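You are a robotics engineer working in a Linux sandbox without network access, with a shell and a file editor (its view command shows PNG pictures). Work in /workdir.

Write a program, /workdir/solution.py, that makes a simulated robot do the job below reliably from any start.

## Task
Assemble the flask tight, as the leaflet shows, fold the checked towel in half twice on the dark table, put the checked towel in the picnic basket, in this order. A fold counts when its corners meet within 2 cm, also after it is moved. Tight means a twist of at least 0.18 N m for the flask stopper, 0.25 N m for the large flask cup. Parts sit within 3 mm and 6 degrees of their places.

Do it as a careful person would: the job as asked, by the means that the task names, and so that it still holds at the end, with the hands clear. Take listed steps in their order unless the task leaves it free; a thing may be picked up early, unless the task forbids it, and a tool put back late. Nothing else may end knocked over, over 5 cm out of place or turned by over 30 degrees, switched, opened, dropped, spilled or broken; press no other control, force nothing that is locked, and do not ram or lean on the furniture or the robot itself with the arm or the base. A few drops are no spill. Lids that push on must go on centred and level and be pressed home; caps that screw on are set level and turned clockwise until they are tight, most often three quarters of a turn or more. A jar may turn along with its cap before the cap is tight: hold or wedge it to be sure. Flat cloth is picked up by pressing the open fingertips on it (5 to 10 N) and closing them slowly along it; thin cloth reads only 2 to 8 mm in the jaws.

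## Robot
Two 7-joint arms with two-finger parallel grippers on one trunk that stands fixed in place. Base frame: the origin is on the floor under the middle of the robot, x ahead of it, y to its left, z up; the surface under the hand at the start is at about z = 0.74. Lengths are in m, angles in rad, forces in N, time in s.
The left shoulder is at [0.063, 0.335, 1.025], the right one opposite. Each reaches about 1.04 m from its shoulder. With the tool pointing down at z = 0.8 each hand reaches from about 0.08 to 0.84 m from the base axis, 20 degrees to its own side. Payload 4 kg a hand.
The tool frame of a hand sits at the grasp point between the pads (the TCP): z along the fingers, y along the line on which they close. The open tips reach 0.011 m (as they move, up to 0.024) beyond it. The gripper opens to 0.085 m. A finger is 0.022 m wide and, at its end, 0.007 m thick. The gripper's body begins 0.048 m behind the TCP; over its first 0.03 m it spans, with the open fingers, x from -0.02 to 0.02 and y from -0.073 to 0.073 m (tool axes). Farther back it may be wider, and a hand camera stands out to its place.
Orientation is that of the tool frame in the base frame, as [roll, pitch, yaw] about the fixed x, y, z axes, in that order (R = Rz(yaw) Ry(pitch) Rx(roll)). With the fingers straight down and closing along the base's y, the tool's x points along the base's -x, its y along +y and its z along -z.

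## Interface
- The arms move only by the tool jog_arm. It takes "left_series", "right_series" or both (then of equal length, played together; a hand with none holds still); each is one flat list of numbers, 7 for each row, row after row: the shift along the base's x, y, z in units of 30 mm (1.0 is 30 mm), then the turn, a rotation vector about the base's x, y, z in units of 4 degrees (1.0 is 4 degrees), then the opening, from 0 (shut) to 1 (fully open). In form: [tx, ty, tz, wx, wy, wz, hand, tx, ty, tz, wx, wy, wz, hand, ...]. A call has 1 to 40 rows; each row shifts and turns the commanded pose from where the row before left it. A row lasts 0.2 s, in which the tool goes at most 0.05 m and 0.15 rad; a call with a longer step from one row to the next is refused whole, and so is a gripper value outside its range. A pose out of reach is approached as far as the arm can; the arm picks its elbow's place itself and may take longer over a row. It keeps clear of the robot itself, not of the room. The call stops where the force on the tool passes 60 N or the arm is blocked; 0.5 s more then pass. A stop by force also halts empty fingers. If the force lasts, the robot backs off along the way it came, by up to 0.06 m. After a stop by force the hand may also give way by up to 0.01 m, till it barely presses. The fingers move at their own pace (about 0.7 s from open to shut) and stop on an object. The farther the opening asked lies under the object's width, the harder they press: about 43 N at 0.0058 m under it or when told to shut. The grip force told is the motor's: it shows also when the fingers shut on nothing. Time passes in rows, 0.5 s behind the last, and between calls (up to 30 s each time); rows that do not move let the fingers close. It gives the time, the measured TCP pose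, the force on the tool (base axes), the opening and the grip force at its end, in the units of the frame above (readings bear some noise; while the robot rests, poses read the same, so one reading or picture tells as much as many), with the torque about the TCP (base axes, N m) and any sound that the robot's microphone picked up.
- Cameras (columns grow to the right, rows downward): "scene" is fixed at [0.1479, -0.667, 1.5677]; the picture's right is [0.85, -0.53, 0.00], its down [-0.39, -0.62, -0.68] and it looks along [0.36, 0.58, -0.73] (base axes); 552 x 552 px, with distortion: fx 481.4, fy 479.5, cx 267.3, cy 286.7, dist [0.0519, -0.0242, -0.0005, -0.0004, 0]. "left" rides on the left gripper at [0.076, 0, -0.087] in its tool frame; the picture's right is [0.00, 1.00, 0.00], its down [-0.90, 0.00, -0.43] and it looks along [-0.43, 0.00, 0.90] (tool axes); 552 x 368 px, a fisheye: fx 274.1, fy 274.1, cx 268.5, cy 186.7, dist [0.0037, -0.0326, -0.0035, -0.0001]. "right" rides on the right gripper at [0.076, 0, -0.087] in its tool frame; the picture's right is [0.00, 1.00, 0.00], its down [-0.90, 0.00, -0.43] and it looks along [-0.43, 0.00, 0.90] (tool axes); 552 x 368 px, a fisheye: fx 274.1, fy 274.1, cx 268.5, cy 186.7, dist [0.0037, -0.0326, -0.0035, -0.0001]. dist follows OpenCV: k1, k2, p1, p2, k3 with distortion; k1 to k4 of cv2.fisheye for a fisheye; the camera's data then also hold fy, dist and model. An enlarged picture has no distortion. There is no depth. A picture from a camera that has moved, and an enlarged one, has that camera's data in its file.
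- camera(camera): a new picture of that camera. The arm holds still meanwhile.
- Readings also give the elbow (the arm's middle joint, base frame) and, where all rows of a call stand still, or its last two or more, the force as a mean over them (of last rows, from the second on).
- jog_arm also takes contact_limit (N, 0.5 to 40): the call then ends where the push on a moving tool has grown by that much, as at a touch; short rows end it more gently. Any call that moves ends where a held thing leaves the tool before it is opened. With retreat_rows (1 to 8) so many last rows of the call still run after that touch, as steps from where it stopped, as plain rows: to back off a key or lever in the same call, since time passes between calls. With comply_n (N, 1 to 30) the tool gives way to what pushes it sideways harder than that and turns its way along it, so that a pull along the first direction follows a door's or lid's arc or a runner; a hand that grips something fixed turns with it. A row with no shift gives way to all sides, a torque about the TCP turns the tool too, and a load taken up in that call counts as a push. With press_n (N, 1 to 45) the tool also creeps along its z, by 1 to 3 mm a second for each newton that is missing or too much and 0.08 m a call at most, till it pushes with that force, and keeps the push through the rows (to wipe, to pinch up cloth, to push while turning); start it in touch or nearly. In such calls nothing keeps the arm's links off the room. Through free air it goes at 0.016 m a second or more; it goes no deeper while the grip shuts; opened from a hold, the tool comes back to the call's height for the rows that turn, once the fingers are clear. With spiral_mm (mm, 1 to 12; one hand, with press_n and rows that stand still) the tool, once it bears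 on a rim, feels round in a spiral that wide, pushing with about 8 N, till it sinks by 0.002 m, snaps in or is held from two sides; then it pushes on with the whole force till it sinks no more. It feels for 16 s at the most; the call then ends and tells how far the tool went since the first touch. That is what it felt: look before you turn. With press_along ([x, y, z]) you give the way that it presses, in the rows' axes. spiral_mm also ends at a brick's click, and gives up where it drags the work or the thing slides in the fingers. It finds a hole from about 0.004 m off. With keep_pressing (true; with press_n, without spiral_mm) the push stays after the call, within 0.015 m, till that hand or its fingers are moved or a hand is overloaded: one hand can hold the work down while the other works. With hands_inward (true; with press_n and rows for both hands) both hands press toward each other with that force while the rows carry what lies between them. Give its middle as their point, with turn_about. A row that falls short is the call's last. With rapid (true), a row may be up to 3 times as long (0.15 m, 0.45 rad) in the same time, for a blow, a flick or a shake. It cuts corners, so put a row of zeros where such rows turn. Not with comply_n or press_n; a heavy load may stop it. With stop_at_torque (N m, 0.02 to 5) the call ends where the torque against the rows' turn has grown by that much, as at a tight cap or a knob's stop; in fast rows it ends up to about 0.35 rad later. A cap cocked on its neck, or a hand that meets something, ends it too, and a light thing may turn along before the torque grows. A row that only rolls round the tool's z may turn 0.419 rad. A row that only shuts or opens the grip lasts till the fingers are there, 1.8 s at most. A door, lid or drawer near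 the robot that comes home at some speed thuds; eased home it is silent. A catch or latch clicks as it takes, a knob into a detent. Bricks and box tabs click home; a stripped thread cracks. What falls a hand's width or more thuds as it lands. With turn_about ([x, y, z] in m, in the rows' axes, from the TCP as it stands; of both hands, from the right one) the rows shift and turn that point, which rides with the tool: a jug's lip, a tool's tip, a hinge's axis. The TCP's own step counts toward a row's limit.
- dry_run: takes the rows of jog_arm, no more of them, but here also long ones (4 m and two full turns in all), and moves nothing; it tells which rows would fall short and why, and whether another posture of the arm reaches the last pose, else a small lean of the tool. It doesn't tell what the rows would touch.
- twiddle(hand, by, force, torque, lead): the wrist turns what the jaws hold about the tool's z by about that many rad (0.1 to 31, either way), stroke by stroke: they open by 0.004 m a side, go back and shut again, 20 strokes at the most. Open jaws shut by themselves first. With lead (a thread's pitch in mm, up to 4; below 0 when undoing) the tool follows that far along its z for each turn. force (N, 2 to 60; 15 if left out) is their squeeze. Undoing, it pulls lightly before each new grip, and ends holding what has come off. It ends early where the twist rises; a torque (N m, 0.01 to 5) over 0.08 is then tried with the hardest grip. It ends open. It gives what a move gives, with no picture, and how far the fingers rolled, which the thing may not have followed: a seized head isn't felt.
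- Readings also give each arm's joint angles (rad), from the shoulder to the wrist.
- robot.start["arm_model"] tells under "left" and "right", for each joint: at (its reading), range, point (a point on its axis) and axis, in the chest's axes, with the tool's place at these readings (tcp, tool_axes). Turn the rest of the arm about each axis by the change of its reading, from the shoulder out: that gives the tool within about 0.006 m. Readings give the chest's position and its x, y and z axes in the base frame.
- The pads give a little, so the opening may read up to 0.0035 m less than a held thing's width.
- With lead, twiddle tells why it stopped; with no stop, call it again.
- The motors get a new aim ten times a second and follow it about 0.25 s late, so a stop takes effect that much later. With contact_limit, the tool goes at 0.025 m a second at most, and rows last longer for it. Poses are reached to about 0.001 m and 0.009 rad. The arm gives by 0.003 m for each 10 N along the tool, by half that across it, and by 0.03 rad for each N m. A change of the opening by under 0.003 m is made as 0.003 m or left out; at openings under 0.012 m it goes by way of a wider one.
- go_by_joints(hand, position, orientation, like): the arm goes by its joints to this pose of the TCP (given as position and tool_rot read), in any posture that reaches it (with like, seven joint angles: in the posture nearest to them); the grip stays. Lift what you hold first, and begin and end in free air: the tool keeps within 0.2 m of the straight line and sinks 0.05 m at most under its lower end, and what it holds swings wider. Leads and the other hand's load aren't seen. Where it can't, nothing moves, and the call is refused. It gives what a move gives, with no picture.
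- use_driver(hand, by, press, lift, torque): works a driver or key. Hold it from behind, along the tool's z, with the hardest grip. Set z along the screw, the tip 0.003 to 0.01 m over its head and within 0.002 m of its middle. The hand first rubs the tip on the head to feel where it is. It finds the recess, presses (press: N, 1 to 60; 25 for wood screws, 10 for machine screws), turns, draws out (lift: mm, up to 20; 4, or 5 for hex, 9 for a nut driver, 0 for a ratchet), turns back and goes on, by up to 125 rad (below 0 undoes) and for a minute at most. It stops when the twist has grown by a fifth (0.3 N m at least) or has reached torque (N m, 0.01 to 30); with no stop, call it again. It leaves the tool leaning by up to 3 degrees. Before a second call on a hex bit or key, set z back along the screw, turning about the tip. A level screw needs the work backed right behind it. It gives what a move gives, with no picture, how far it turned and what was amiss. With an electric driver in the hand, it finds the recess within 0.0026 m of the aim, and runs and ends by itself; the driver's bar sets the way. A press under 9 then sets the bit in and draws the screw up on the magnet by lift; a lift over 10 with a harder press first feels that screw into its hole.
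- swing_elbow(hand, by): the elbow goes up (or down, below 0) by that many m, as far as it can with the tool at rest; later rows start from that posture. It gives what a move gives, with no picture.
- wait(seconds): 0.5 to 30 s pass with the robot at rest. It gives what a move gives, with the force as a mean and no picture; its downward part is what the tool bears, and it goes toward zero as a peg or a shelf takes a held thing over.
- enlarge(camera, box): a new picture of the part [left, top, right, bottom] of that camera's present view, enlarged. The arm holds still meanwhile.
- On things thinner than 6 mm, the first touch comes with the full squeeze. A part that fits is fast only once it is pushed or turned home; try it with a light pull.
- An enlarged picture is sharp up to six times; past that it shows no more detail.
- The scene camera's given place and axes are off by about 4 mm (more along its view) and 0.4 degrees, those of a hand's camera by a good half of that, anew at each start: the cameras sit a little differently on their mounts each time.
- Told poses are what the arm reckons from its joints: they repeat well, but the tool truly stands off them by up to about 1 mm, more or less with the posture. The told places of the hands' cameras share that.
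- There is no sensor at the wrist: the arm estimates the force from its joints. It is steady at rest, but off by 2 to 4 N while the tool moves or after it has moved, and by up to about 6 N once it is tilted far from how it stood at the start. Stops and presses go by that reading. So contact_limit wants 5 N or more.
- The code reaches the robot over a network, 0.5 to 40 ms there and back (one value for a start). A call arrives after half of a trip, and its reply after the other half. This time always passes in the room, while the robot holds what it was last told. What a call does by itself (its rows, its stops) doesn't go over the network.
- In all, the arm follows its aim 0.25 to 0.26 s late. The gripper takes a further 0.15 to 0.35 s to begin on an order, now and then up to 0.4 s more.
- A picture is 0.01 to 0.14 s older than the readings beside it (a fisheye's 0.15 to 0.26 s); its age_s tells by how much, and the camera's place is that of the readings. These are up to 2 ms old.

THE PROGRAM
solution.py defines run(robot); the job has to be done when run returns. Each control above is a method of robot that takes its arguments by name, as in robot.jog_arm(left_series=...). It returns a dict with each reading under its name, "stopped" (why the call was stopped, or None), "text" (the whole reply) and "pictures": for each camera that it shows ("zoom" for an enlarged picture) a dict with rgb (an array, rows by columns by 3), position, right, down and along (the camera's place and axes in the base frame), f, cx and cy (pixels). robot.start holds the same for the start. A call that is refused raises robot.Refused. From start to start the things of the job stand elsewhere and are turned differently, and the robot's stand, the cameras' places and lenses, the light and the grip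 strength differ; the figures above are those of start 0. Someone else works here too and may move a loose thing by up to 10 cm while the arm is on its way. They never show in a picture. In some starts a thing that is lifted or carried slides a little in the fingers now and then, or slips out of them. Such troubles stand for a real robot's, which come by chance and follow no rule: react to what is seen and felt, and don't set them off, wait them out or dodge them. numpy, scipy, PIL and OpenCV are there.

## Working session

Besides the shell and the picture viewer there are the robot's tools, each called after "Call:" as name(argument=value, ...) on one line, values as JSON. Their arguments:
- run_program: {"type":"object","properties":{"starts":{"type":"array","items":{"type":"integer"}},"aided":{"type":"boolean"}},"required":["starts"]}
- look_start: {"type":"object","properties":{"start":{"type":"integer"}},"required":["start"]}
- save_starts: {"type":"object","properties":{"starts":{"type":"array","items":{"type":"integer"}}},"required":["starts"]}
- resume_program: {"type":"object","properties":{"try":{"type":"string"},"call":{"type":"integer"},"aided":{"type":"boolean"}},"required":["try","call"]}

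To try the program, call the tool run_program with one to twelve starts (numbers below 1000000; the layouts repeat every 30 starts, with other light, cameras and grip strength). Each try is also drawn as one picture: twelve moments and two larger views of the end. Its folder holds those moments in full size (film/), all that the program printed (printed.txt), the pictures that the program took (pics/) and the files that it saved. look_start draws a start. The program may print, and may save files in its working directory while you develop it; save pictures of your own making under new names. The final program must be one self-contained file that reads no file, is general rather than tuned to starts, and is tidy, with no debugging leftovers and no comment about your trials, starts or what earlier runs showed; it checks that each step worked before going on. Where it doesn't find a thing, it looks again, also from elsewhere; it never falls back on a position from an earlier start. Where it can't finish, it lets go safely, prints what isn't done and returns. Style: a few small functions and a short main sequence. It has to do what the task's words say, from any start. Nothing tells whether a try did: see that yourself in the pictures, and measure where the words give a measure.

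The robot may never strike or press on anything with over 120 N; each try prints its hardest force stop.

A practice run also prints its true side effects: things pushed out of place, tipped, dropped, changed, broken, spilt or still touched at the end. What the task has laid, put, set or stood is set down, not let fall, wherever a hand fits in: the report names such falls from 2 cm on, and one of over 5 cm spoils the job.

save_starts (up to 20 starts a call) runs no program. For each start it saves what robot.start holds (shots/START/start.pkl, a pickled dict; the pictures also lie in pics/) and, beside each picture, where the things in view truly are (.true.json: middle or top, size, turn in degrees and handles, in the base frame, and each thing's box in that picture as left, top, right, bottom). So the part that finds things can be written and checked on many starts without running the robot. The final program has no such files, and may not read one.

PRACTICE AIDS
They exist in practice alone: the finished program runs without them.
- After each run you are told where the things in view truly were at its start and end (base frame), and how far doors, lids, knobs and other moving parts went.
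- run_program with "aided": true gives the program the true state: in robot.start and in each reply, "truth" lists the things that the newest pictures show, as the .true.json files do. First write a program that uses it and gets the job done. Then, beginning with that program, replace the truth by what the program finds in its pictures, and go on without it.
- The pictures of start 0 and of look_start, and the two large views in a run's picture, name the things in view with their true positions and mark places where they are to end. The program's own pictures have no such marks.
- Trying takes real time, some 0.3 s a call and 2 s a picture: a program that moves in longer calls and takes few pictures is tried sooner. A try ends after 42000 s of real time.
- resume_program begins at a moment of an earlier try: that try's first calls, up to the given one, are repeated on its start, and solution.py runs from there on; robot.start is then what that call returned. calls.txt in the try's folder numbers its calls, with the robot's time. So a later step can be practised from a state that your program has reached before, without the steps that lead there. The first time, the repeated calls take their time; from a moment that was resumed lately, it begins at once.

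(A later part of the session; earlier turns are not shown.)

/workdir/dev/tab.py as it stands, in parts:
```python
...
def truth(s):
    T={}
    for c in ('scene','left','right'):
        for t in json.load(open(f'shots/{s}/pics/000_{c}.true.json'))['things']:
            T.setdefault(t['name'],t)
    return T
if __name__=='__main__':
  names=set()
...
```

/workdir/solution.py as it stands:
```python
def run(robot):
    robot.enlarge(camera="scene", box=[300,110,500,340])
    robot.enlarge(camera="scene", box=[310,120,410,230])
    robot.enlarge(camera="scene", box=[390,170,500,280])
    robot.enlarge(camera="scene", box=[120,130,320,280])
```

Call:
run_program(starts=[0])

```text
start 0: the program ran to its end; ended at 0 s after 4 calls; force stops 0; side effects: none; picture: runs/004_start0/film.png
truly, at the start (base frame, m): tea flask middle [0.455, 0.419, 0.821], turned 79.0 degrees; cork sleeve middle [0.827, 0.21, 0.77], turned 154.0 degrees; grip band middle [0.553, 0.471, 0.749], turned -159.0 degrees; shoulder ring middle [0.58, 0.103, 0.745], turned -107.0 degrees; leaf infuser middle [0.772, 0.399, 0.765], turned -30.0 degrees; stopper seal middle [0.671, 0.438, 0.746], turned -28.0 degrees; small flask cup middle [0.574, 0.295, 0.764], turned -39.0 degrees; flask stopper middle [0.437, 0.157, 0.751], turned 141.0 degrees; large flask cup middle [0.476, 0.258, 0.771], turned -36.0 degrees; checked towel middle [0.52, -0.082, 0.762], its own corners [[0.526, -0.019, 0.741], [0.616, -0.112, 0.78], [0.513, -0.101, 0.795], [0.446, 0.011, 0.741]], 22% lying open; dark table top [0.63, 0.46, 0.74], turned -90.0 degrees; picnic basket top [0.552, -0.383, 0.745], turned -97.0 degrees; yellow vented lid middle [0.465, 0.64, 0.75], turned -90.0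 degrees; airlock bell middle [0.56, 0.65, 0.755], turned -90.0 degrees; red airlock middle [0.68, 0.593, 0.778], turned -90.0 degrees
truly, at the end (base frame, m): tea flask middle [0.455, 0.419, 0.821], turned 79.0 degrees; cork sleeve middle [0.827, 0.21, 0.77], turned 154.0 degrees; grip band middle [0.553, 0.471, 0.749], turned -159.0 degrees; shoulder ring middle [0.58, 0.103, 0.745], turned -107.0 degrees; leaf infuser middle [0.772, 0.399, 0.765], turned -30.0 degrees; stopper seal middle [0.671, 0.438, 0.746], turned -28.0 degrees; small flask cup middle [0.574, 0.295, 0.764], turned -39.0 degrees; flask stopper middle [0.437, 0.157, 0.751], turned 141.0 degrees; large flask cup middle [0.476, 0.258, 0.771], turned -36.0 degrees; checked towel middle [0.52, -0.082, 0.762], its own corners [[0.526, -0.019, 0.741], [0.616, -0.112, 0.78], [0.513, -0.101, 0.795], [0.446, 0.011, 0.741]], 22% lying open; dark table top [0.63, 0.46, 0.74], turned -90.0 degrees; picnic basket top [0.552, -0.383, 0.745], turned -97.0 degrees; yellow vented lid middle [0.465, 0.64, 0.75], turned -90.0 degrees; airlock bell middle [0.56, 0.65, 0.755], turned -90.0 degrees; red airlock middle [0.68, 0.593, 0.778], turned -90.0 degrees
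```

```bash
cd /workdir; ls -R runs/004_start0; cat runs/004_start0/calls.txt; cat runs/004_start0/pics/*zoom*.json | head -c 1500
```

```text
runs/004_start0:
calls.txt
film
film.png
pics
printed.txt
solution.py

runs/004_start0/film:
00_0s.png
01_0s.png
02_0s.png
03_0s.png
04_0s.png
05_0s.png
06_0s.png
07_0s.png
08_0s.png
09_0s.png
10_0s.png
11_0s.png

runs/004_start0/pics:
000_left.json
000_left.png
000_right.json
000_right.png
000_scene.json
000_scene.png
001_zoom.json
001_zoom.png
002_zoom.json
002_zoom.png
003_zoom.json
003_zoom.png
004_zoom.json
004_zoom.png
1 0.0 s enlarge
2 0.1 s enlarge
3 0.1 s enlarge
4 0.1 s enlarge
{"position": [0.1479, -0.667, 1.5677], "right": [0.846, -0.5332, 0.0], "down": [-0.3901, -0.619, -0.6817], "along": [0.3634, 0.5767, -0.7317], "f": 1157.2, "cx": -40.0, "cy": 423.4, "age_s": 0.14}{"position": [0.1479, -0.667, 1.5677], "right": [0.846, -0.5332, 0.0], "down": [-0.3901, -0.619, -0.6817], "along": [0.3634, 0.5767, -0.7317], "f": 2424.5, "cx": -188.7, "cy": 837.0, "age_s": 0.127}{"position": [0.1479, -0.667, 1.5677], "right": [0.846, -0.5332, 0.0], "down": [-0.3901, -0.619, -0.6817], "along": [0.3634, 0.5767, -0.7317], "f": 2420.9, "cx": -610.2, "cy": 585.2, "age_s": 0.137}{"position": [0.1479, -0.667, 1.5677], "right": [0.846, -0.5332, 0.0], "down": [-0.3901, -0.619, -0.6817], "along": [0.3634, 0.5767, -0.7317], "f": 1334.2, "cx": 406.0, "cy": 501.9, "age_s": 0.114}
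```

View /workdir/runs/004_start0/pics/001_zoom.png

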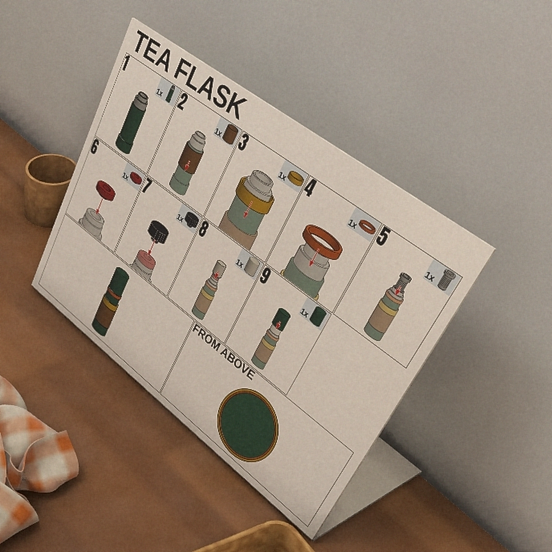

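View /workdir/runs/004_start0/pics/004_zoom.png

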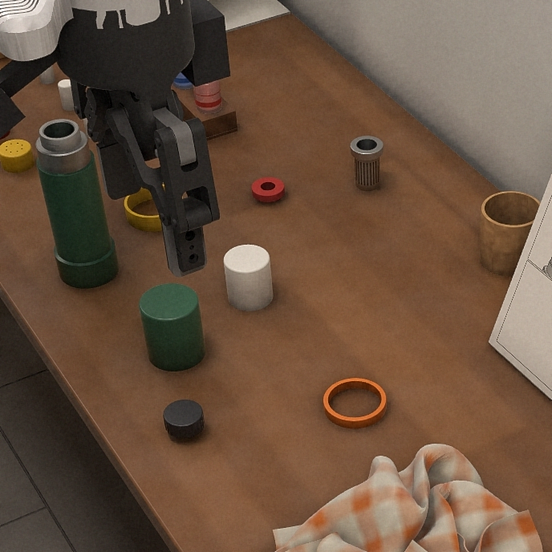

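```bash
cd /workdir; cat > dev/lib0.py <<'E'
import numpy as np, cv2
from scipy.spatial.transform import Rotation as Rot
np.set_printoptions(precision=4, suppress=True, linewidth=160)
DOWN = np.array([[-1.,0,0],[0,1,0],[0,0,-1]])
def Rz(a): return Rot.from_rotvec([0,0,a]).as_matrix()
def Ry(a): return Rot.from_rotvec([0,a,0]).as_matrix()
def Rx(a): return Rot.from_rotvec([a,0,0]).as_matrix()
class Bot:
    def __init__(s, robot):
        s.r=robot; s.last=dict(robot.start); s.grip={h:min(1,robot.start[h+'_opening']/0.085) for h in('left','right')}
    def upd(s,o):
        s.last.update(o); return o
    def pos(s,h): return np.array(s.last[h+'_position'])
    def rot(s,h): return Rot.from_euler('xyz',s.last[h+'_tool_rot']).as_matrix()
    def rows(s,h,p=None,R=None,g=None,step=0.045,astep=0.14,n=None):
        d=np.zeros(3) if p is None else np.array(p)-s.pos(h)
        w=np.zeros(3) if R is None else Rot.from_matrix(R@s.rot(h).T).as_rotvec()
        if g is not None: s.grip[h]=g
        n=n or int(max(1,np.ceil(np.linalg.norm(d)/step),np.ceil(np.linalg.norm(w)/astep)))
        return np.tile(np.r_[d/n/0.03,np.degrees(w)/n/4,s.grip[h]],(n,1))
    def jog(s,h,rows,**k):
        rows=np.array(rows,float).reshape(-1,7)
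        for i in range(0,len(rows),40):
            o=s.upd(s.r.jog_arm(**{h+'_series':[float(v) for v in rows[i:i+40].ravel()]},**k))
            if o['stopped']: print('   stopped:',o['stopped']); break
        return o
    def move(s,h,p=None,R=None,g=None,step=0.045,astep=0.14,n=None,**k):
        return s.jog(h,s.rows(h,p,R,g,step,astep,n),**k)
    def show(s,h,tag=''):
        L=s.last
        print(tag,h,'t',L['clock'],'p',s.pos(h),'rpy',np.array(L[h+'_tool_rot']),'F',L[h+'_ft_force'],'T',L[h+'_ft_torque'],'open',L[h+'_opening'],L[h+'_finger_force'])
E
cat dev/lib0.py > solution.py; cat >> solution.py <<'E'
def run(robot):
    b=Bot(robot)
    o=b.move('right',[0.58,-0.06,1.02],Ry(-0.75)@DOWN)
    print(o['text']); print(o.keys(), o['pictures'].keys())
    robot.camera(camera='right')
    for box in ([130,0,410,186],[130,100,410,286]):
        robot.enlarge(camera='right',box=box)
    for y in (0.09,-0.06,-0.2):
        o=b.move('right',[0.70,y,1.00],Ry(-0.9)@DOWN)
        robot.camera(camera='right')
        robot.enlarge(camera='right',box=[150,40,390,200])
    b.move('right',[0.45,-0.3,1.1],DOWN)
    T={t['name']:t for t in robot.start['truth']}
    for n in ('tea flask','cork sleeve','grip band','shoulder ring','leaf infuser','stopper seal','small flask cup','flask stopper','large flask cup'):
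        c=np.array(T[n]['centre']); top=T[n]['foot_top_z'][1]
        b.move('left',[b.pos('left')[0],b.pos('left')[1],1.0])
        b.move('left',[c[0],c[1],1.0],DOWN)
        o=b.move('left',[c[0],c[1],max(top+0.05,0.86)],DOWN)
        b.show('left',n)
        robot.camera(camera='left')
        robot.enlarge(camera='left',box=[178,70,358,220])
E
```

```text
(no output)
```

Call:
run_program(starts=[0], aided=true)

```text
start 0: the program ran to its end; ended at 54 s after 59 calls; force stops 0; side effects: none; picture: runs/005_start0/film.png
truly, at the start (base frame, m): tea flask middle [0.455, 0.419, 0.821], turned 79.0 degrees; cork sleeve middle [0.827, 0.21, 0.77], turned 154.0 degrees; grip band middle [0.553, 0.471, 0.749], turned -159.0 degrees; shoulder ring middle [0.58, 0.103, 0.745], turned -107.0 degrees; leaf infuser middle [0.772, 0.399, 0.765], turned -30.0 degrees; stopper seal middle [0.671, 0.438, 0.746], turned -28.0 degrees; small flask cup middle [0.574, 0.295, 0.764], turned -39.0 degrees; flask stopper middle [0.437, 0.157, 0.751], turned 141.0 degrees; large flask cup middle [0.476, 0.258, 0.771], turned -36.0 degrees; checked towel middle [0.52, -0.082, 0.762], its own corners [[0.526, -0.019, 0.741], [0.616, -0.112, 0.78], [0.513, -0.101, 0.795], [0.446, 0.011, 0.741]], 22% lying open; dark table top [0.63, 0.46, 0.74], turned -90.0 degrees; picnic basket top [0.552, -0.383, 0.745], turned -97.0 degrees; yellow vented lid middle [0.465, 0.64, 0.75], turned -90.0 degrees; airlock bell middle [0.56, 0.65, 0.755], turned -90.0 degrees; red airlock middle [0.68, 0.593, 0.778], turned -90.0 degrees
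truly, at the end (base frame, m): tea flask middle [0.455, 0.419, 0.821], turned 79.0 degrees; cork sleeve middle [0.827, 0.21, 0.77], turned 154.0 degrees; grip band middle [0.553, 0.471, 0.749], turned -159.0 degrees; shoulder ring middle [0.58, 0.103, 0.745], turned -107.0 degrees; leaf infuser middle [0.772, 0.399, 0.765], turned -30.0 degrees; stopper seal middle [0.671, 0.438, 0.746], turned -28.0 degrees; small flask cup middle [0.574, 0.295, 0.764], turned -39.0 degrees; flask stopper middle [0.437, 0.157, 0.751], turned 141.0 degrees; large flask cup middle [0.476, 0.258, 0.771], turned -36.0 degrees; checked towel middle [0.52, -0.082, 0.762], its own corners [[0.526, -0.019, 0.741], [0.616, -0.112, 0.78], [0.513, -0.101, 0.795], [0.446, 0.011, 0.741]], 22% lying open; dark table top [0.63, 0.46, 0.74], turned -90.0 degrees; picnic basket top [0.552, -0.383, 0.745], turned -97.0 degrees; picnic basket middle [0.552, -0.383, 0.767], turned -97.0 degrees; yellow vented lid middle [0.465, 0.64, 0.75], turned -90.0 degrees; red airlock middle [0.68, 0.593, 0.778], turned -90.0 degrees
clock: 1.9
left_position: [0.4342, 0.4413, 1.1157]
left_tool_rot: [3.141, 0.003, 3.142]
left_ft_force: [0.2, 0.3, -0.5]
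left_ft_torque: [-0.1, -0.04, 0.08]
left_opening: 0.0851
left_finger_force: 0.0
left_joint angles: [0.534, 0.264, 1.108, 1.461, -0.237, 1.559, -2.578]
left_elbow: [0.1637, 0.2791, 1.429]
right_position: [0.58, -0.0594, 1.0201]
right_tool_rot: [-3.135, 0.749, -3.138]
right_ft_force: [-1.3, 0.0, 2.2]
right_ft_torque: [-0.24, 0.06, 0.0]
right_opening: 0.0851
right_finger_force: 0.1
right_joint angles: [0.958, 0.367, 0.323, 1.796, 0.747, 0.513, 1.88]
right_elbow: [0.1519, -0.209, 1.4168]
right joints allow a turn about the tool's z of: [6.283, -1.396]
chest position: [0.0001, 0.0, 1.0247]
chest axes: [[1.0, 0.0, 0.0], [0.0, 1.0, 0.0], [0.0, 0.0, 1.0]]
dict_keys(['stopped', 'text', 'clock', 'left_position', 'left_tool_rot', 'left_ft_force', 'left_ft_torque', 'left_opening', 'left_finger_force', 'left_joint angles', 'left_elbow', 'right_position', 'right_tool_rot', 'right_ft_force', 'right_ft_torque', 'right_opening', 'right_finger_force', 'right_joint angles', 'right_elbow', "right joints allow a turn about the tool's z of", 'chest position', 'chest axes', 'truth', 'pictures']) dict_keys([])
tea flask left t 12.5 p [0.4551 0.4197 0.952 ] rpy [3.141 0.001 3.142] F [-0.2, -0.3, 1.1] T [-0.01, -0.05, 0.12] open 0.0851 0.0
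cork sleeve left t 18.1 p [0.7326 0.263  0.9895] rpy [-3.138  0.     3.133] F [0.7, -0.1, -1.0] T [0.0, 0.14, 0.07] open 0.0851 0.1
grip band left t 22.6 p [0.5533 0.4704 0.8603] rpy [ 3.139 -0.007  3.138] F [0.6, 0.3, -1.0] T [-0.15, 0.16, 0.03] open 0.0851 0.1
shoulder ring left t 29.0 p [0.5794 0.1017 0.8595] rpy [3.14  0.    3.141] F [0.0, 0.5, -0.5] T [-0.17, -0.01, 0.32] open 0.0851 0.0
leaf infuser left t 35.8 p [0.7724 0.3985 0.8607] rpy [3.141 0.    3.141] F [-0.5, -0.1, -0.7] T [0.07, -0.11, 0.3] open 0.0851 0.1
stopper seal left t 40.0 p [0.6711 0.4389 0.8599] rpy [ 3.141  0.    -3.14 ] F [0.0, -0.2, 0.7] T [0.08, 0.07, 0.12] open 0.0851 0.0
small flask cup left t 44.1 p [0.5747 0.295  0.86  ] rpy [-3.14  -0.005  3.14 ] F [-1.2, 0.3, -0.2] T [-0.17, -0.19, 0.1] open 0.0851 0.0
flask stopper left t 49.9 p [0.4373 0.1577 0.8602] rpy [-3.14   0.001 -3.141] F [1.1, -0.3, 0.2] T [-0.15, 0.2, 0.11] open 0.0851 0.2
large flask cup left t 54.1 p [0.476  0.2583 0.8604] rpy [ 3.14  -0.007 -3.141] F [0.1, -0.4, -0.7] T [0.03, 0.04, 0.16] open 0.0851 0.0
```

```bash
cd /workdir; ls runs/005_start0/pics | grep png | tr '\n' ' '; cat > dev/mont.py <<'E'
import sys,cv2,numpy as np
def mont(files,out,cols=3,w=None,labels=None):
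    ims=[cv2.imread(f) if isinstance(f,str) else f for f in files]
    if w: ims=[cv2.resize(i,(w,int(i.shape[0]*w/i.shape[1])),interpolation=cv2.INTER_AREA if w<i.shape[1] else cv2.INTER_CUBIC) for i in ims]
    H=max(i.shape[0] for i in ims); W=max(i.shape[1] for i in ims)
    rows=-(-len(ims)//cols); M=np.zeros((rows*H,cols*W,3),np.uint8)
    for k,i in enumerate(ims):
        r,c=divmod(k,cols); M[r*H:r*H+i.shape[0],c*W:c*W+i.shape[1]]=i
        lab=labels[k] if labels else ('/'.join(files[k].split('/')[-3::2]) if isinstance(files[k],str) else str(k))
        cv2.putText(M,lab,(c*W+3,r*H+12),0,0.4,(0,255,255),1)
    cv2.imwrite(out,M)
if __name__=='__main__':
    mont(sys.argv[4:],sys.argv[1],int(sys.argv[2]),int(sys.argv[3]) or None)
E
P=runs/005_start0/pics; python3 dev/mont.py pics/m1.png 3 0 $(ls $P/*png | sed -n 4,12p); python3 dev/mont.py pics/m2.png 3 450 $(ls $P/*zoom.png | tail -9)
```

```text
000_left.png 000_right.png 000_scene.png 002_right.png 003_zoom.png 004_zoom.png 006_right.png 007_zoom.png 009_right.png 010_zoom.png 013_right.png 014_zoom.png 020_left.png 021_zoom.png 026_left.png 027_zoom.png 032_left.png 033_zoom.png 038_left.png 039_zoom.png 044_left.png 045_zoom.png 049_left.png 050_zoom.png 055_left.png 056_zoom.png 061_left.png 062_zoom.png 067_left.png 068_zoom.png 
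```

View /workdir/pics/m1.png

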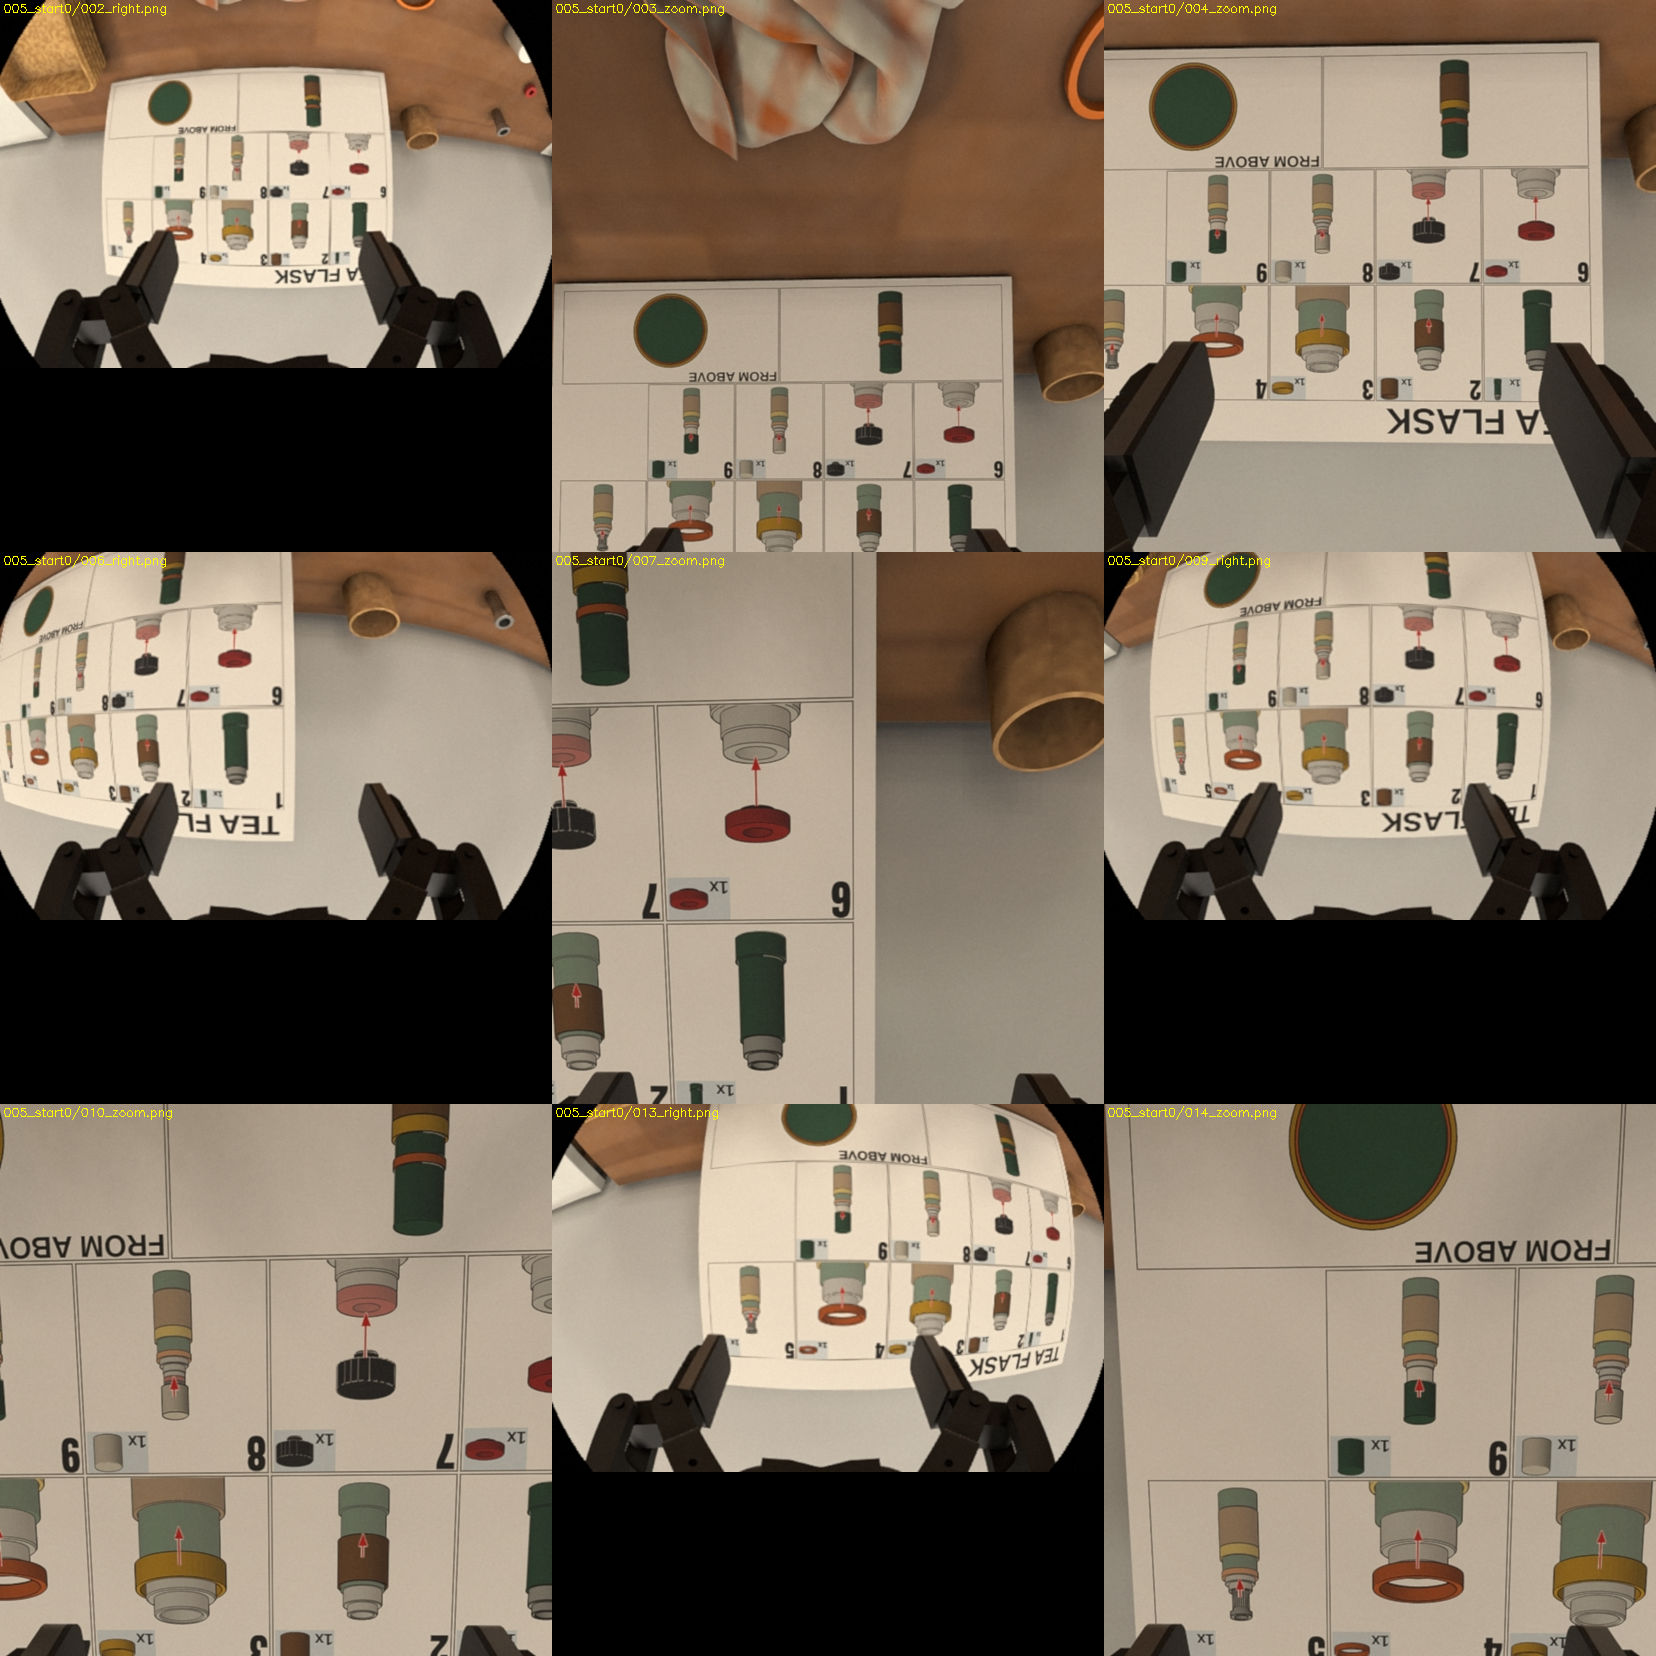

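View /workdir/pics/m2.png

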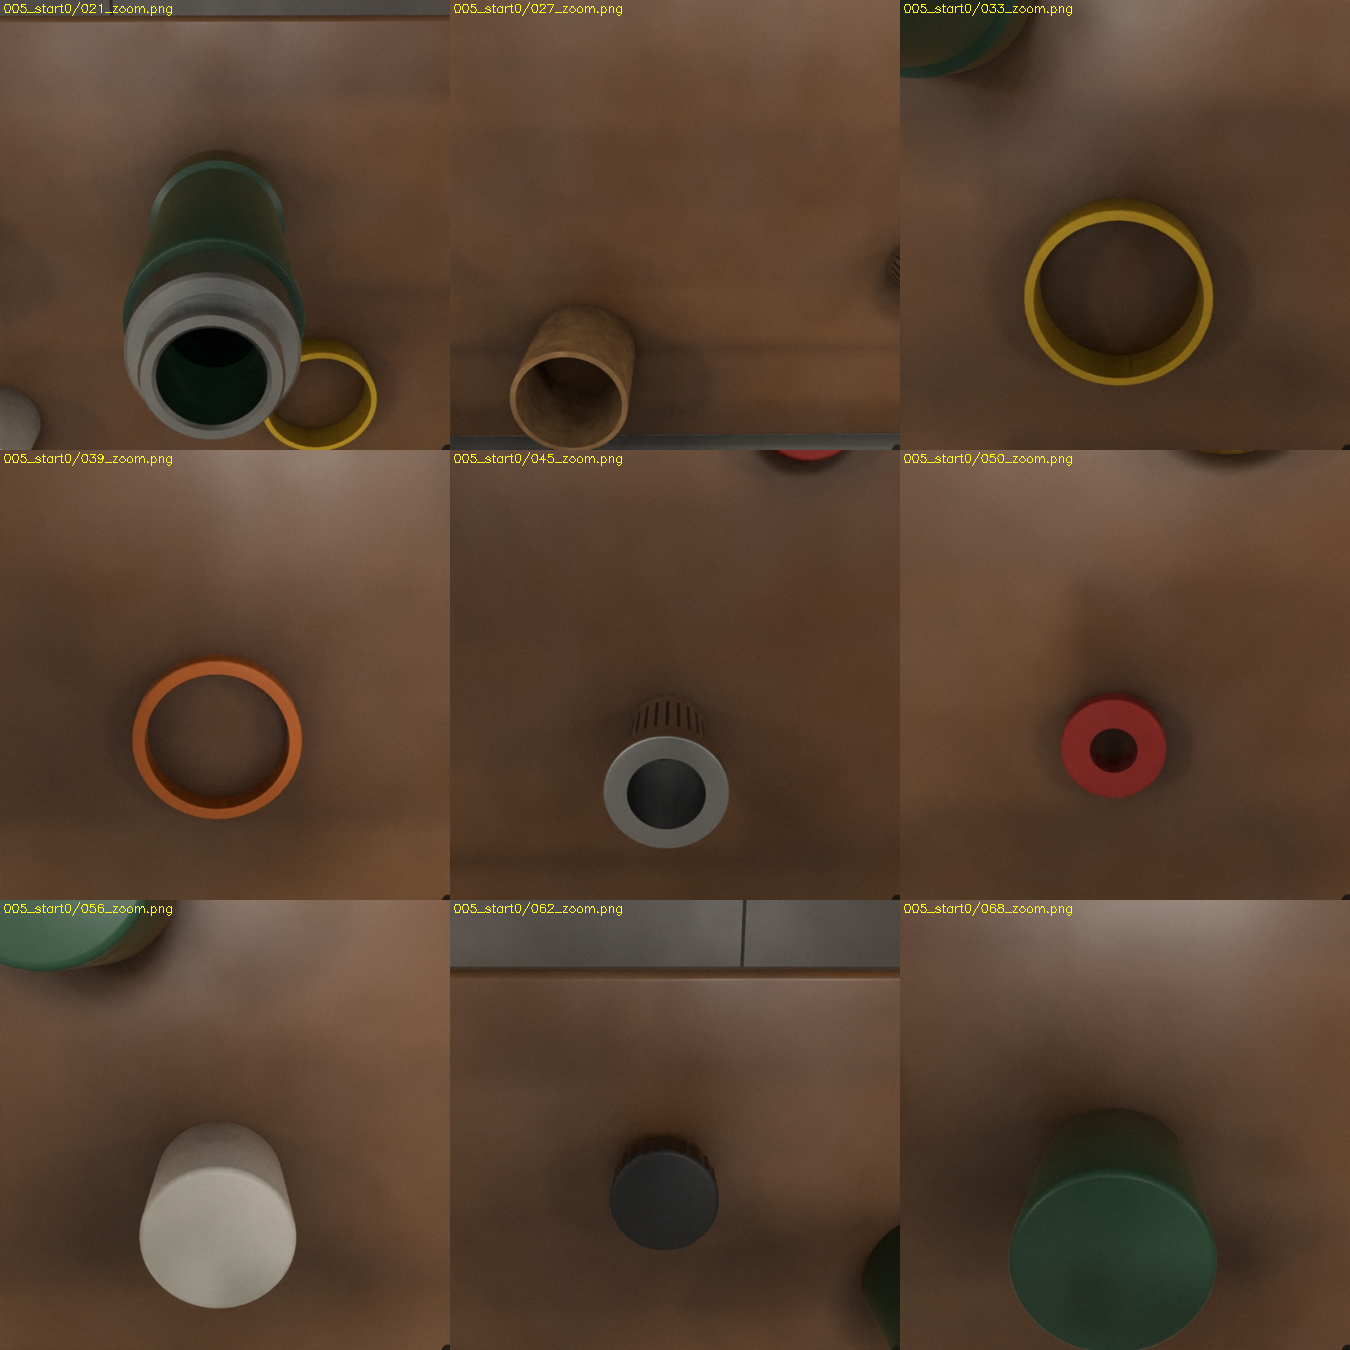

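```bash
cd /workdir; cat dev/lib0.py > solution.py; cat >> solution.py <<'E'
def run(robot):
    b=Bot(robot)
    T={t['name']:t for t in robot.start['truth']}
    print(robot.start['truth'])
    R=Ry(-1.05)@DOWN
    b.move('right',[0.45,-0.3,1.1],DOWN)
    b.move('left',[0.25,0.419,1.1],DOWN)
    for n,z in (('tea flask',0.88),('flask stopper',0.83)):
        c=np.array(T[n]['centre'])
        o=b.move('left',[c[0]-0.12,c[1],z],Ry(-0.9)@DOWN)
        print(o['text']) if n=='tea flask' else None
        b.show('left',n)
        robot.camera(camera='left')
        robot.enlarge(camera='left',box=[148,30,388,270])
    print(robot.dry_run(left_series=[20,0,0,0,0,0,1]))
E
```

```text
(no output)
```

Call:
run_program(starts=[0], aided=true)

```text
start 0: the program ran to its end; ended at 8 s after 9 calls; force stops 0; side effects: none; picture: runs/006_start0/film.png
truly, at the start (base frame, m): tea flask middle [0.455, 0.419, 0.821], turned 79.0 degrees; cork sleeve middle [0.827, 0.21, 0.77], turned 154.0 degrees; grip band middle [0.553, 0.471, 0.749], turned -159.0 degrees; shoulder ring middle [0.58, 0.103, 0.745], turned -107.0 degrees; leaf infuser middle [0.772, 0.399, 0.765], turned -30.0 degrees; stopper seal middle [0.671, 0.438, 0.746], turned -28.0 degrees; small flask cup middle [0.574, 0.295, 0.764], turned -39.0 degrees; flask stopper middle [0.437, 0.157, 0.751], turned 141.0 degrees; large flask cup middle [0.476, 0.258, 0.771], turned -36.0 degrees; checked towel middle [0.52, -0.082, 0.762], its own corners [[0.526, -0.019, 0.741], [0.616, -0.112, 0.78], [0.513, -0.101, 0.795], [0.446, 0.011, 0.741]], 22% lying open; dark table top [0.63, 0.46, 0.74], turned -90.0 degrees; picnic basket top [0.552, -0.383, 0.745], turned -97.0 degrees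; yellow vented lid middle [0.465, 0.64, 0.75], turned -90.0 degrees; airlock bell middle [0.56, 0.65, 0.755], turned -90.0 degrees; red airlock middle [0.68, 0.593, 0.778], turned -90.0 degrees
truly, at the end (base frame, m): tea flask middle [0.455, 0.419, 0.821], turned 79.0 degrees; cork sleeve middle [0.827, 0.21, 0.77], turned 154.0 degrees; grip band middle [0.553, 0.471, 0.749], turned -159.0 degrees; shoulder ring middle [0.58, 0.103, 0.745], turned -107.0 degrees; leaf infuser middle [0.772, 0.399, 0.765], turned -30.0 degrees; stopper seal middle [0.671, 0.438, 0.746], turned -28.0 degrees; small flask cup middle [0.574, 0.295, 0.764], turned -39.0 degrees; flask stopper middle [0.437, 0.157, 0.751], turned 141.0 degrees; large flask cup middle [0.476, 0.258, 0.771], turned -36.0 degrees; checked towel middle [0.52, -0.082, 0.762], its own corners [[0.526, -0.019, 0.741], [0.616, -0.112, 0.78], [0.513, -0.101, 0.795], [0.446, 0.011, 0.741]], 22% lying open; dark table top [0.63, 0.46, 0.74], turned -90.0 degrees; picnic basket top [0.552, -0.383, 0.745], turned -97.0 degrees; yellow vented lid middle [0.465, 0.64, 0.75], turned -90.0 degrees; picnic basket middle [0.552, -0.383, 0.767], turned -97.0 degrees; red vented lid middle [0.465, 0.715, 0.75], turned -90.0 degrees; airlock bell middle [0.56, 0.65, 0.755], turned -90.0 degrees
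 [-0.21, -0.01, 0.03] open 0.0851 0.2
{'stopped': None, 'text': 'every row is in reach', 'every row is in reach': '', 'truth': [{'name': 'tea flask', 'centre': [0.455, 0.419, 0.821], 'size': [0.06, 0.06, 0.162], 'yaw': 79.0, 'tilt': 0, 'foot_top_z': [0.74, 0.902]}, {'name': 'cork sleeve', 'centre': [0.827, 0.21, 0.77], 'size': [0.061, 0.061, 0.06], 'yaw': 154.0, 'tilt': 0, 'foot_top_z': [0.74, 0.8]}, {'name': 'grip band', 'centre': [0.553, 0.471, 0.749], 'size': [0.061, 0.061, 0.018], 'yaw': -159.0, 'tilt': 0, 'foot_top_z': [0.74, 0.758]}, {'name': 'shoulder ring', 'centre': [0.58, 0.103, 0.745], 'size': [0.057, 0.057, 0.01], 'yaw': -107.0, 'tilt': 0, 'foot_top_z': [0.74, 0.75]}, {'name': 'leaf infuser', 'centre': [0.772, 0.399, 0.765], 'size': [0.035, 0.035, 0.05], 'yaw': -30.0, 'tilt': 0, 'foot_top_z': [0.74, 0.79]}, {'name': 'stopper seal', 'centre': [0.671, 0.438, 0.746], 'size': [0.035, 0.035, 0.012], 'yaw': -28.0, 'tilt': 0, 'foot_top_z': [0.74, 0.752]}, {'name': 'small flask cup', 'centre': [0.574, 0.295, 0.764], 'size': [0.044, 0.044, 0.048], 'yaw': -39.0, 'tilt': 0, 'foot_top_z': [0.74, 0.788]}, {'name': 'flask stopper', 'centre': [0.437, 0.157, 0.751], 'size': [0.035, 0.035, 0.023], 'yaw': 141.0, 'tilt': 0, 'foot_top_z': [0.74, 0.763]}, {'name': 'large flask cup', 'centre': [0.476, 0.258, 0.771], 'size': [0.054, 0.054, 0.062], 'yaw': -36.0, 'tilt': 0, 'foot_top_z': [0.74, 0.802]}, {'name': 'checked towel', 'centre': [0.52, -0.082, 0.762], 'corners': [[0.599, -0.019, 0.78], [0.404, -0.037, 0.753], [0.451, -0.166, 0.752], [0.609, -0.141, 0.748]], 'top_z': 0.803, 'own_corners': [[0.526, -0.019, 0.741], [0.616, -0.112, 0.78], [0.513, -0.101, 0.795], [0.446, 0.011, 0.741]], 'lies_open': 0.22}, {'name': 'dark table', 'top': [0.63, 0.46, 0.74], 'size': [2.0, 0.5], 'yaw':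 -90.0}, {'name': 'picnic basket', 'top': [0.552, -0.383, 0.745], 'size': [0.195, 0.28], 'yaw': -97.0}, {'name': 'yellow vented lid', 'centre': [0.465, 0.64, 0.75], 'size': [0.036, 0.036, 0.02], 'yaw': -90.0, 'tilt': 0, 'foot_top_z': [0.74, 0.76]}, {'name': 'picnic basket', 'centre': [0.552, -0.383, 0.767], 'size': [0.205, 0.29, 0.055], 'yaw': -97.0, 'tilt': 0, 'foot_top_z': [0.74, 0.795]}, {'name': 'red vented lid', 'centre': [0.465, 0.715, 0.75], 'size': [0.036, 0.036, 0.02], 'yaw': -90.0, 'tilt': 0, 'foot_top_z': [0.74, 0.76]}, {'name': 'airlock bell', 'centre': [0.56, 0.65, 0.755], 'size': [0.018, 0.018, 0.031], 'yaw': -90.0, 'tilt': 0, 'foot_top_z': [0.74, 0.771]}], 'pictures': {}}
```

```bash
cd /workdir; cat > dev/cam.py <<'E'
import numpy as np, cv2, json
def load(path):
    c=json.load(open(path.replace('.png','.json')))
    for k in('position','right','down','along'): c[k]=np.array(c[k],float)
    c['rgb']=cv2.imread(path)[:,:,::-1].copy()
    return c
def project(c,P):
    P=np.asarray(P,float); d=P-c['position']
    x,y,z=d@c['right'],d@c['down'],d@c['along']
    m=c.get('model'); fy=c.get('fy',c['f'])
    if m=='fisheye':
        r=np.hypot(x,y)+1e-12; t=np.arctan2(r,z); k=c['dist']
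        s=t*(1+k[0]*t**2+k[1]*t**4+k[2]*t**6+k[3]*t**8)/r; u,v=x*s,y*s
    else:
        u,v=x/z,y/z
        if m=='radial':
            k1,k2,p1,p2,k3=c['dist']; r2=u*u+v*v; s=1+k1*r2+k2*r2**2+k3*r2**3
            u,v=u*s+2*p1*u*v+p2*(r2+2*u*u),v*s+p1*(r2+2*v*v)+2*p2*u*v
    return np.stack([c['cx']+c['f']*u,c['cy']+fy*v],-1)
def circle(x,y,z,r,n=90):
    a=np.linspace(0,2*np.pi,n); return np.c_[x+r*np.cos(a),y+r*np.sin(a),np.full(n,z)]
def draw(im,c,P,col,sc=1):
    q=(project(c,P)+0.5)*sc-0.5
    for p in q: cv2.circle(im,(int(p[0]*16),int(p[1]*16)),8,col,-1,cv2.LINE_AA,4)
E
ls runs/006_start0/pics | grep zoom; python3 dev/mont.py pics/m1.png 2 0 runs/006_start0/pics/*zoom.png
```

```text
006_zoom.json
006_zoom.png
009_zoom.json
009_zoom.png
```

View /workdir/pics/m1.png

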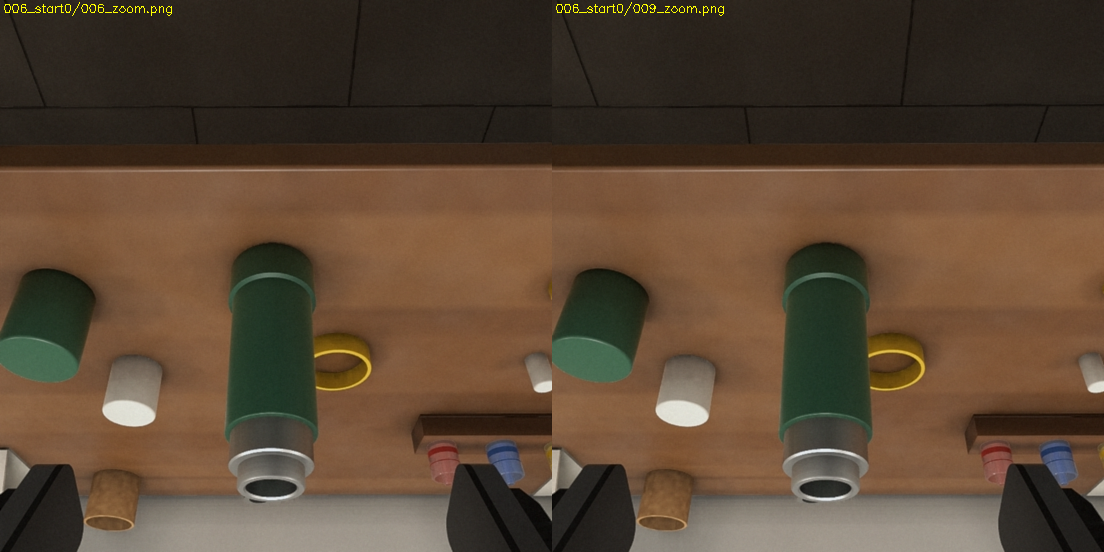

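```bash
cd /workdir; tail -n +2 runs/006_start0/printed.txt | cut -c1-400 | head -30; cat > dev/t1.py <<'E'
import sys; sys.path.insert(0,'dev')
from cam import *
out=[]
for f,box in (('runs/006_start0/pics/006_zoom.png',(200,230,350,510)),('runs/005_start0/pics/021_zoom.png',(130,170,400,550))):
    c=load(f); sc=3 if '006' in f else 2.2
    im=cv2.resize(c['rgb'][:,:,::-1],None,fx=sc,fy=sc,interpolation=cv2.INTER_CUBIC)
    im=np.clip(im*1.5,0,255).astype(np.uint8)
    x,y=0.4555,0.4175
    for z,r in ((0.74,0.03),(0.77,0.03),(0.77,0.026),(0.87,0.026),(0.87,0.0235),(0.89,0.0235),(0.89,0.0175),(0.902,0.0175),(0.902,0.0135)):
        draw(im,c,circle(x,y,z,r,60),(0,0,255),sc)
    l,t,r,b=[int(v*sc) for v in box]; out.append(im[t:b,l:r])
H=min(o.shape[0] for o in out)
cv2.imwrite('pics/m1.png',np.hstack([o[:H] for o in out]))
E
python3 dev/t1.py
```

```text
clock: 6.0
left_position: [0.3002, 0.4195, 0.9723]
left_tool_rot: [3.141, 0.522, 3.138]
left_ft_force: [-0.2, 0.9, 1.0]
left_ft_torque: [-0.16, 0.12, 0.1]
left_opening: 0.0851
left_finger_force: 0.1
left_joint angles: [0.241, -0.475, 0.632, 2.529, 0.147, 0.52, -2.841]
left_elbow: [-0.1221, 0.3809, 1.4012]
left hand out of reach, approached as far as the arm can: row 5 (row 5: joint 4 at its end (1 is at the shoulder); short by 0.031 m and 0.122 rad)
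right_position: [0.4494, -0.2997, 1.0996]
right_tool_rot: [3.138, 0.0, -3.141]
right_ft_force: [-0.4, -0.1, -0.8]
right_ft_torque: [-0.04, -0.15, 0.09]
right_opening: 0.0851
right_finger_force: 0.0
right_joint angles: [0.051, 0.187, -0.024, 1.477, 0.002, 1.477, 3.065]
right_elbow: [0.1379, -0.3312, 1.4379]
left joints allow a turn about the tool's z of: [5.411, -2.443]
chest position: [0.0001, 0.0, 1.0247]
chest axes: [[1.0, 0.0, 0.0], [0.0, 1.0, 0.0], [0.0, 0.0, 1.0]]
tea flask left t 6.0 p [0.3002 0.4195 0.9723] rpy [3.141 0.522 3.138] F [-0.2, 0.9, 1.0] T [-0.16, 0.12, 0.1] open 0.0851 0.1
flask stopper left t 7.8 p [0.3004 0.4184 0.9714] rpy [3.141 0.523 3.138] F [-1.2, 1.3, 1.1] T [-0.21, -0.01, 0.03] open 0.0851 0.2
{'stopped': None, 'text': 'every row is in reach', 'every row is in reach': '', 'truth': [{'name': 'tea flask', 'centre': [0.455, 0.419, 0.821], 'size': [0.06, 0.06, 0.162], 'yaw': 79.0, 'tilt': 0, 'foot_top_z': [0.74, 0.902]}, {'name': 'cork sleeve', 'centre': [0.827, 0.21, 0.77], 'size': [0.061, 0.061, 0.06], 'yaw': 154.0, 'tilt': 0, 'foot_top_z': [0.74, 0.8]}, {'name': 'grip band', 'centre': [0
```

View /workdir/pics/m1.png

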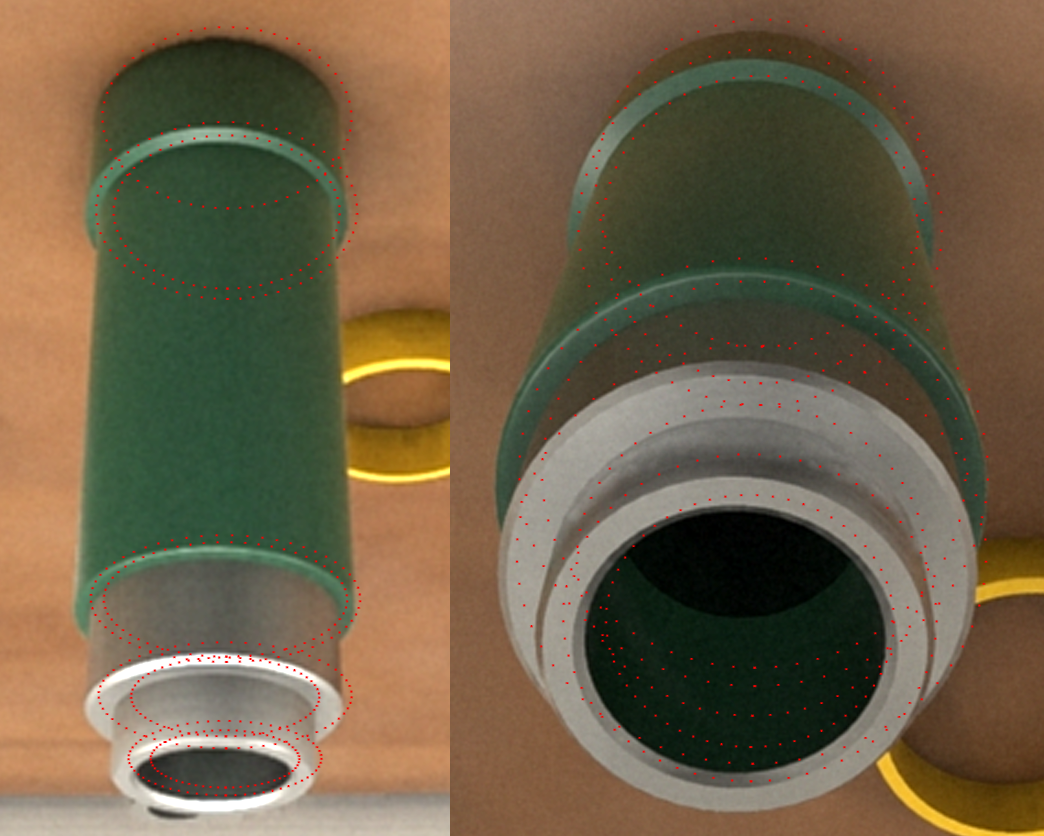

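```bash
cd /workdir; cat > dev/t2.py <<'E'
import sys; sys.path.insert(0,'dev')
from cam import *; from tab import truth; from mont import mont
import pickle
ims=[]
for s in range(30):
    st=pickle.load(open(f'shots/{s}/start.pkl','rb')); T=truth(s); t=T['checked towel']
    c=st['pictures']['right']; x0,y0=t['centre'][:2]
    g=np.mgrid[0.19:-0.19:-0.002,0.19:-0.19:-0.002]
    P=np.stack([x0+g[0],y0+g[1],np.full(g[0].shape,0.76)],-1)
    q=project(c,P).astype(np.float32)
    im=cv2.remap(c['rgb'][:,:,::-1],q[...,0],q[...,1],cv2.INTER_CUBIC)
    ims.append(im)
    print(s,t['lies_open'],t['top_z'],[round(k[2]-0.74,3) for k in t['own_corners']],end=' | ')
mont(ims,'pics/m1.png',6)
E
python3 dev/t2.py
```

```text
0 0.22 0.803 [0.001, 0.04, 0.055, 0.001] | 1 0.27 0.808 [0.001, 0.008, 0.049, 0.001] | 2 0.23 0.809 [0.001, 0.032, 0.058, 0.001] | 3 0.24 0.804 [0.001, 0.012, 0.057, 0.001] | 4 0.24 0.806 [0.001, 0.039, 0.065, 0.001] | 5 0.25 0.805 [0.001, 0.009, 0.051, 0.001] | 6 0.25 0.812 [0.001, 0.001, 0.044, 0.001] | 7 0.22 0.805 [0.001, 0.036, 0.063, 0.001] | 8 0.22 0.813 [0.001, 0.034, 0.056, 0.001] | 9 0.25 0.806 [0.001, 0.036, 0.053, 0.001] | 10 0.24 0.81 [0.001, 0.038, 0.055, 0.001] | 11 0.25 0.806 [0.001, 0.032, 0.061, 0.001] | 12 0.25 0.806 [0.001, 0.045, 0.066, 0.001] | 13 0.27 0.811 [0.001, 0.037, 0.054, 0.001] | 14 0.26 0.81 [0.001, 0.041, 0.07, 0.001] | 15 0.25 0.812 [0.001, 0.02, 0.05, 0.001] | 16 0.27 0.81 [0.001, 0.001, 0.069, 0.001] | 17 0.26 0.814 [0.001, 0.005, 0.074, 0.001] | 18 0.24 0.801 [0.001, 0.015, 0.041, 0.001] | 19 0.24 0.81 [0.001, 0.035, 0.058, 0.001] | 20 0.26 0.808 [0.001, 0.001, 0.068, 0.001] | 21 0.25 0.804 [0.001, 0.052, 0.063, 0.001] | 22 0.25 0.804 [0.001, 0.001, 0.057, 0.001] | 23 0.24 0.806 [0.001, 0.005, 0.066, 0.001] | 24 0.22 0.81 [0.003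, 0.047, 0.047, 0.001] | 25 0.25 0.806 [0.001, 0.009, 0.054, 0.001] | 26 0.26 0.811 [0.001, 0.041, 0.056, 0.001] | 27 0.24 0.807 [0.001, 0.025, 0.067, 0.001] | 28 0.25 0.801 [0.001, 0.009, 0.05, 0.001] | 29 0.26 0.815 [0.001, 0.001, 0.075, 0.001] | 
```

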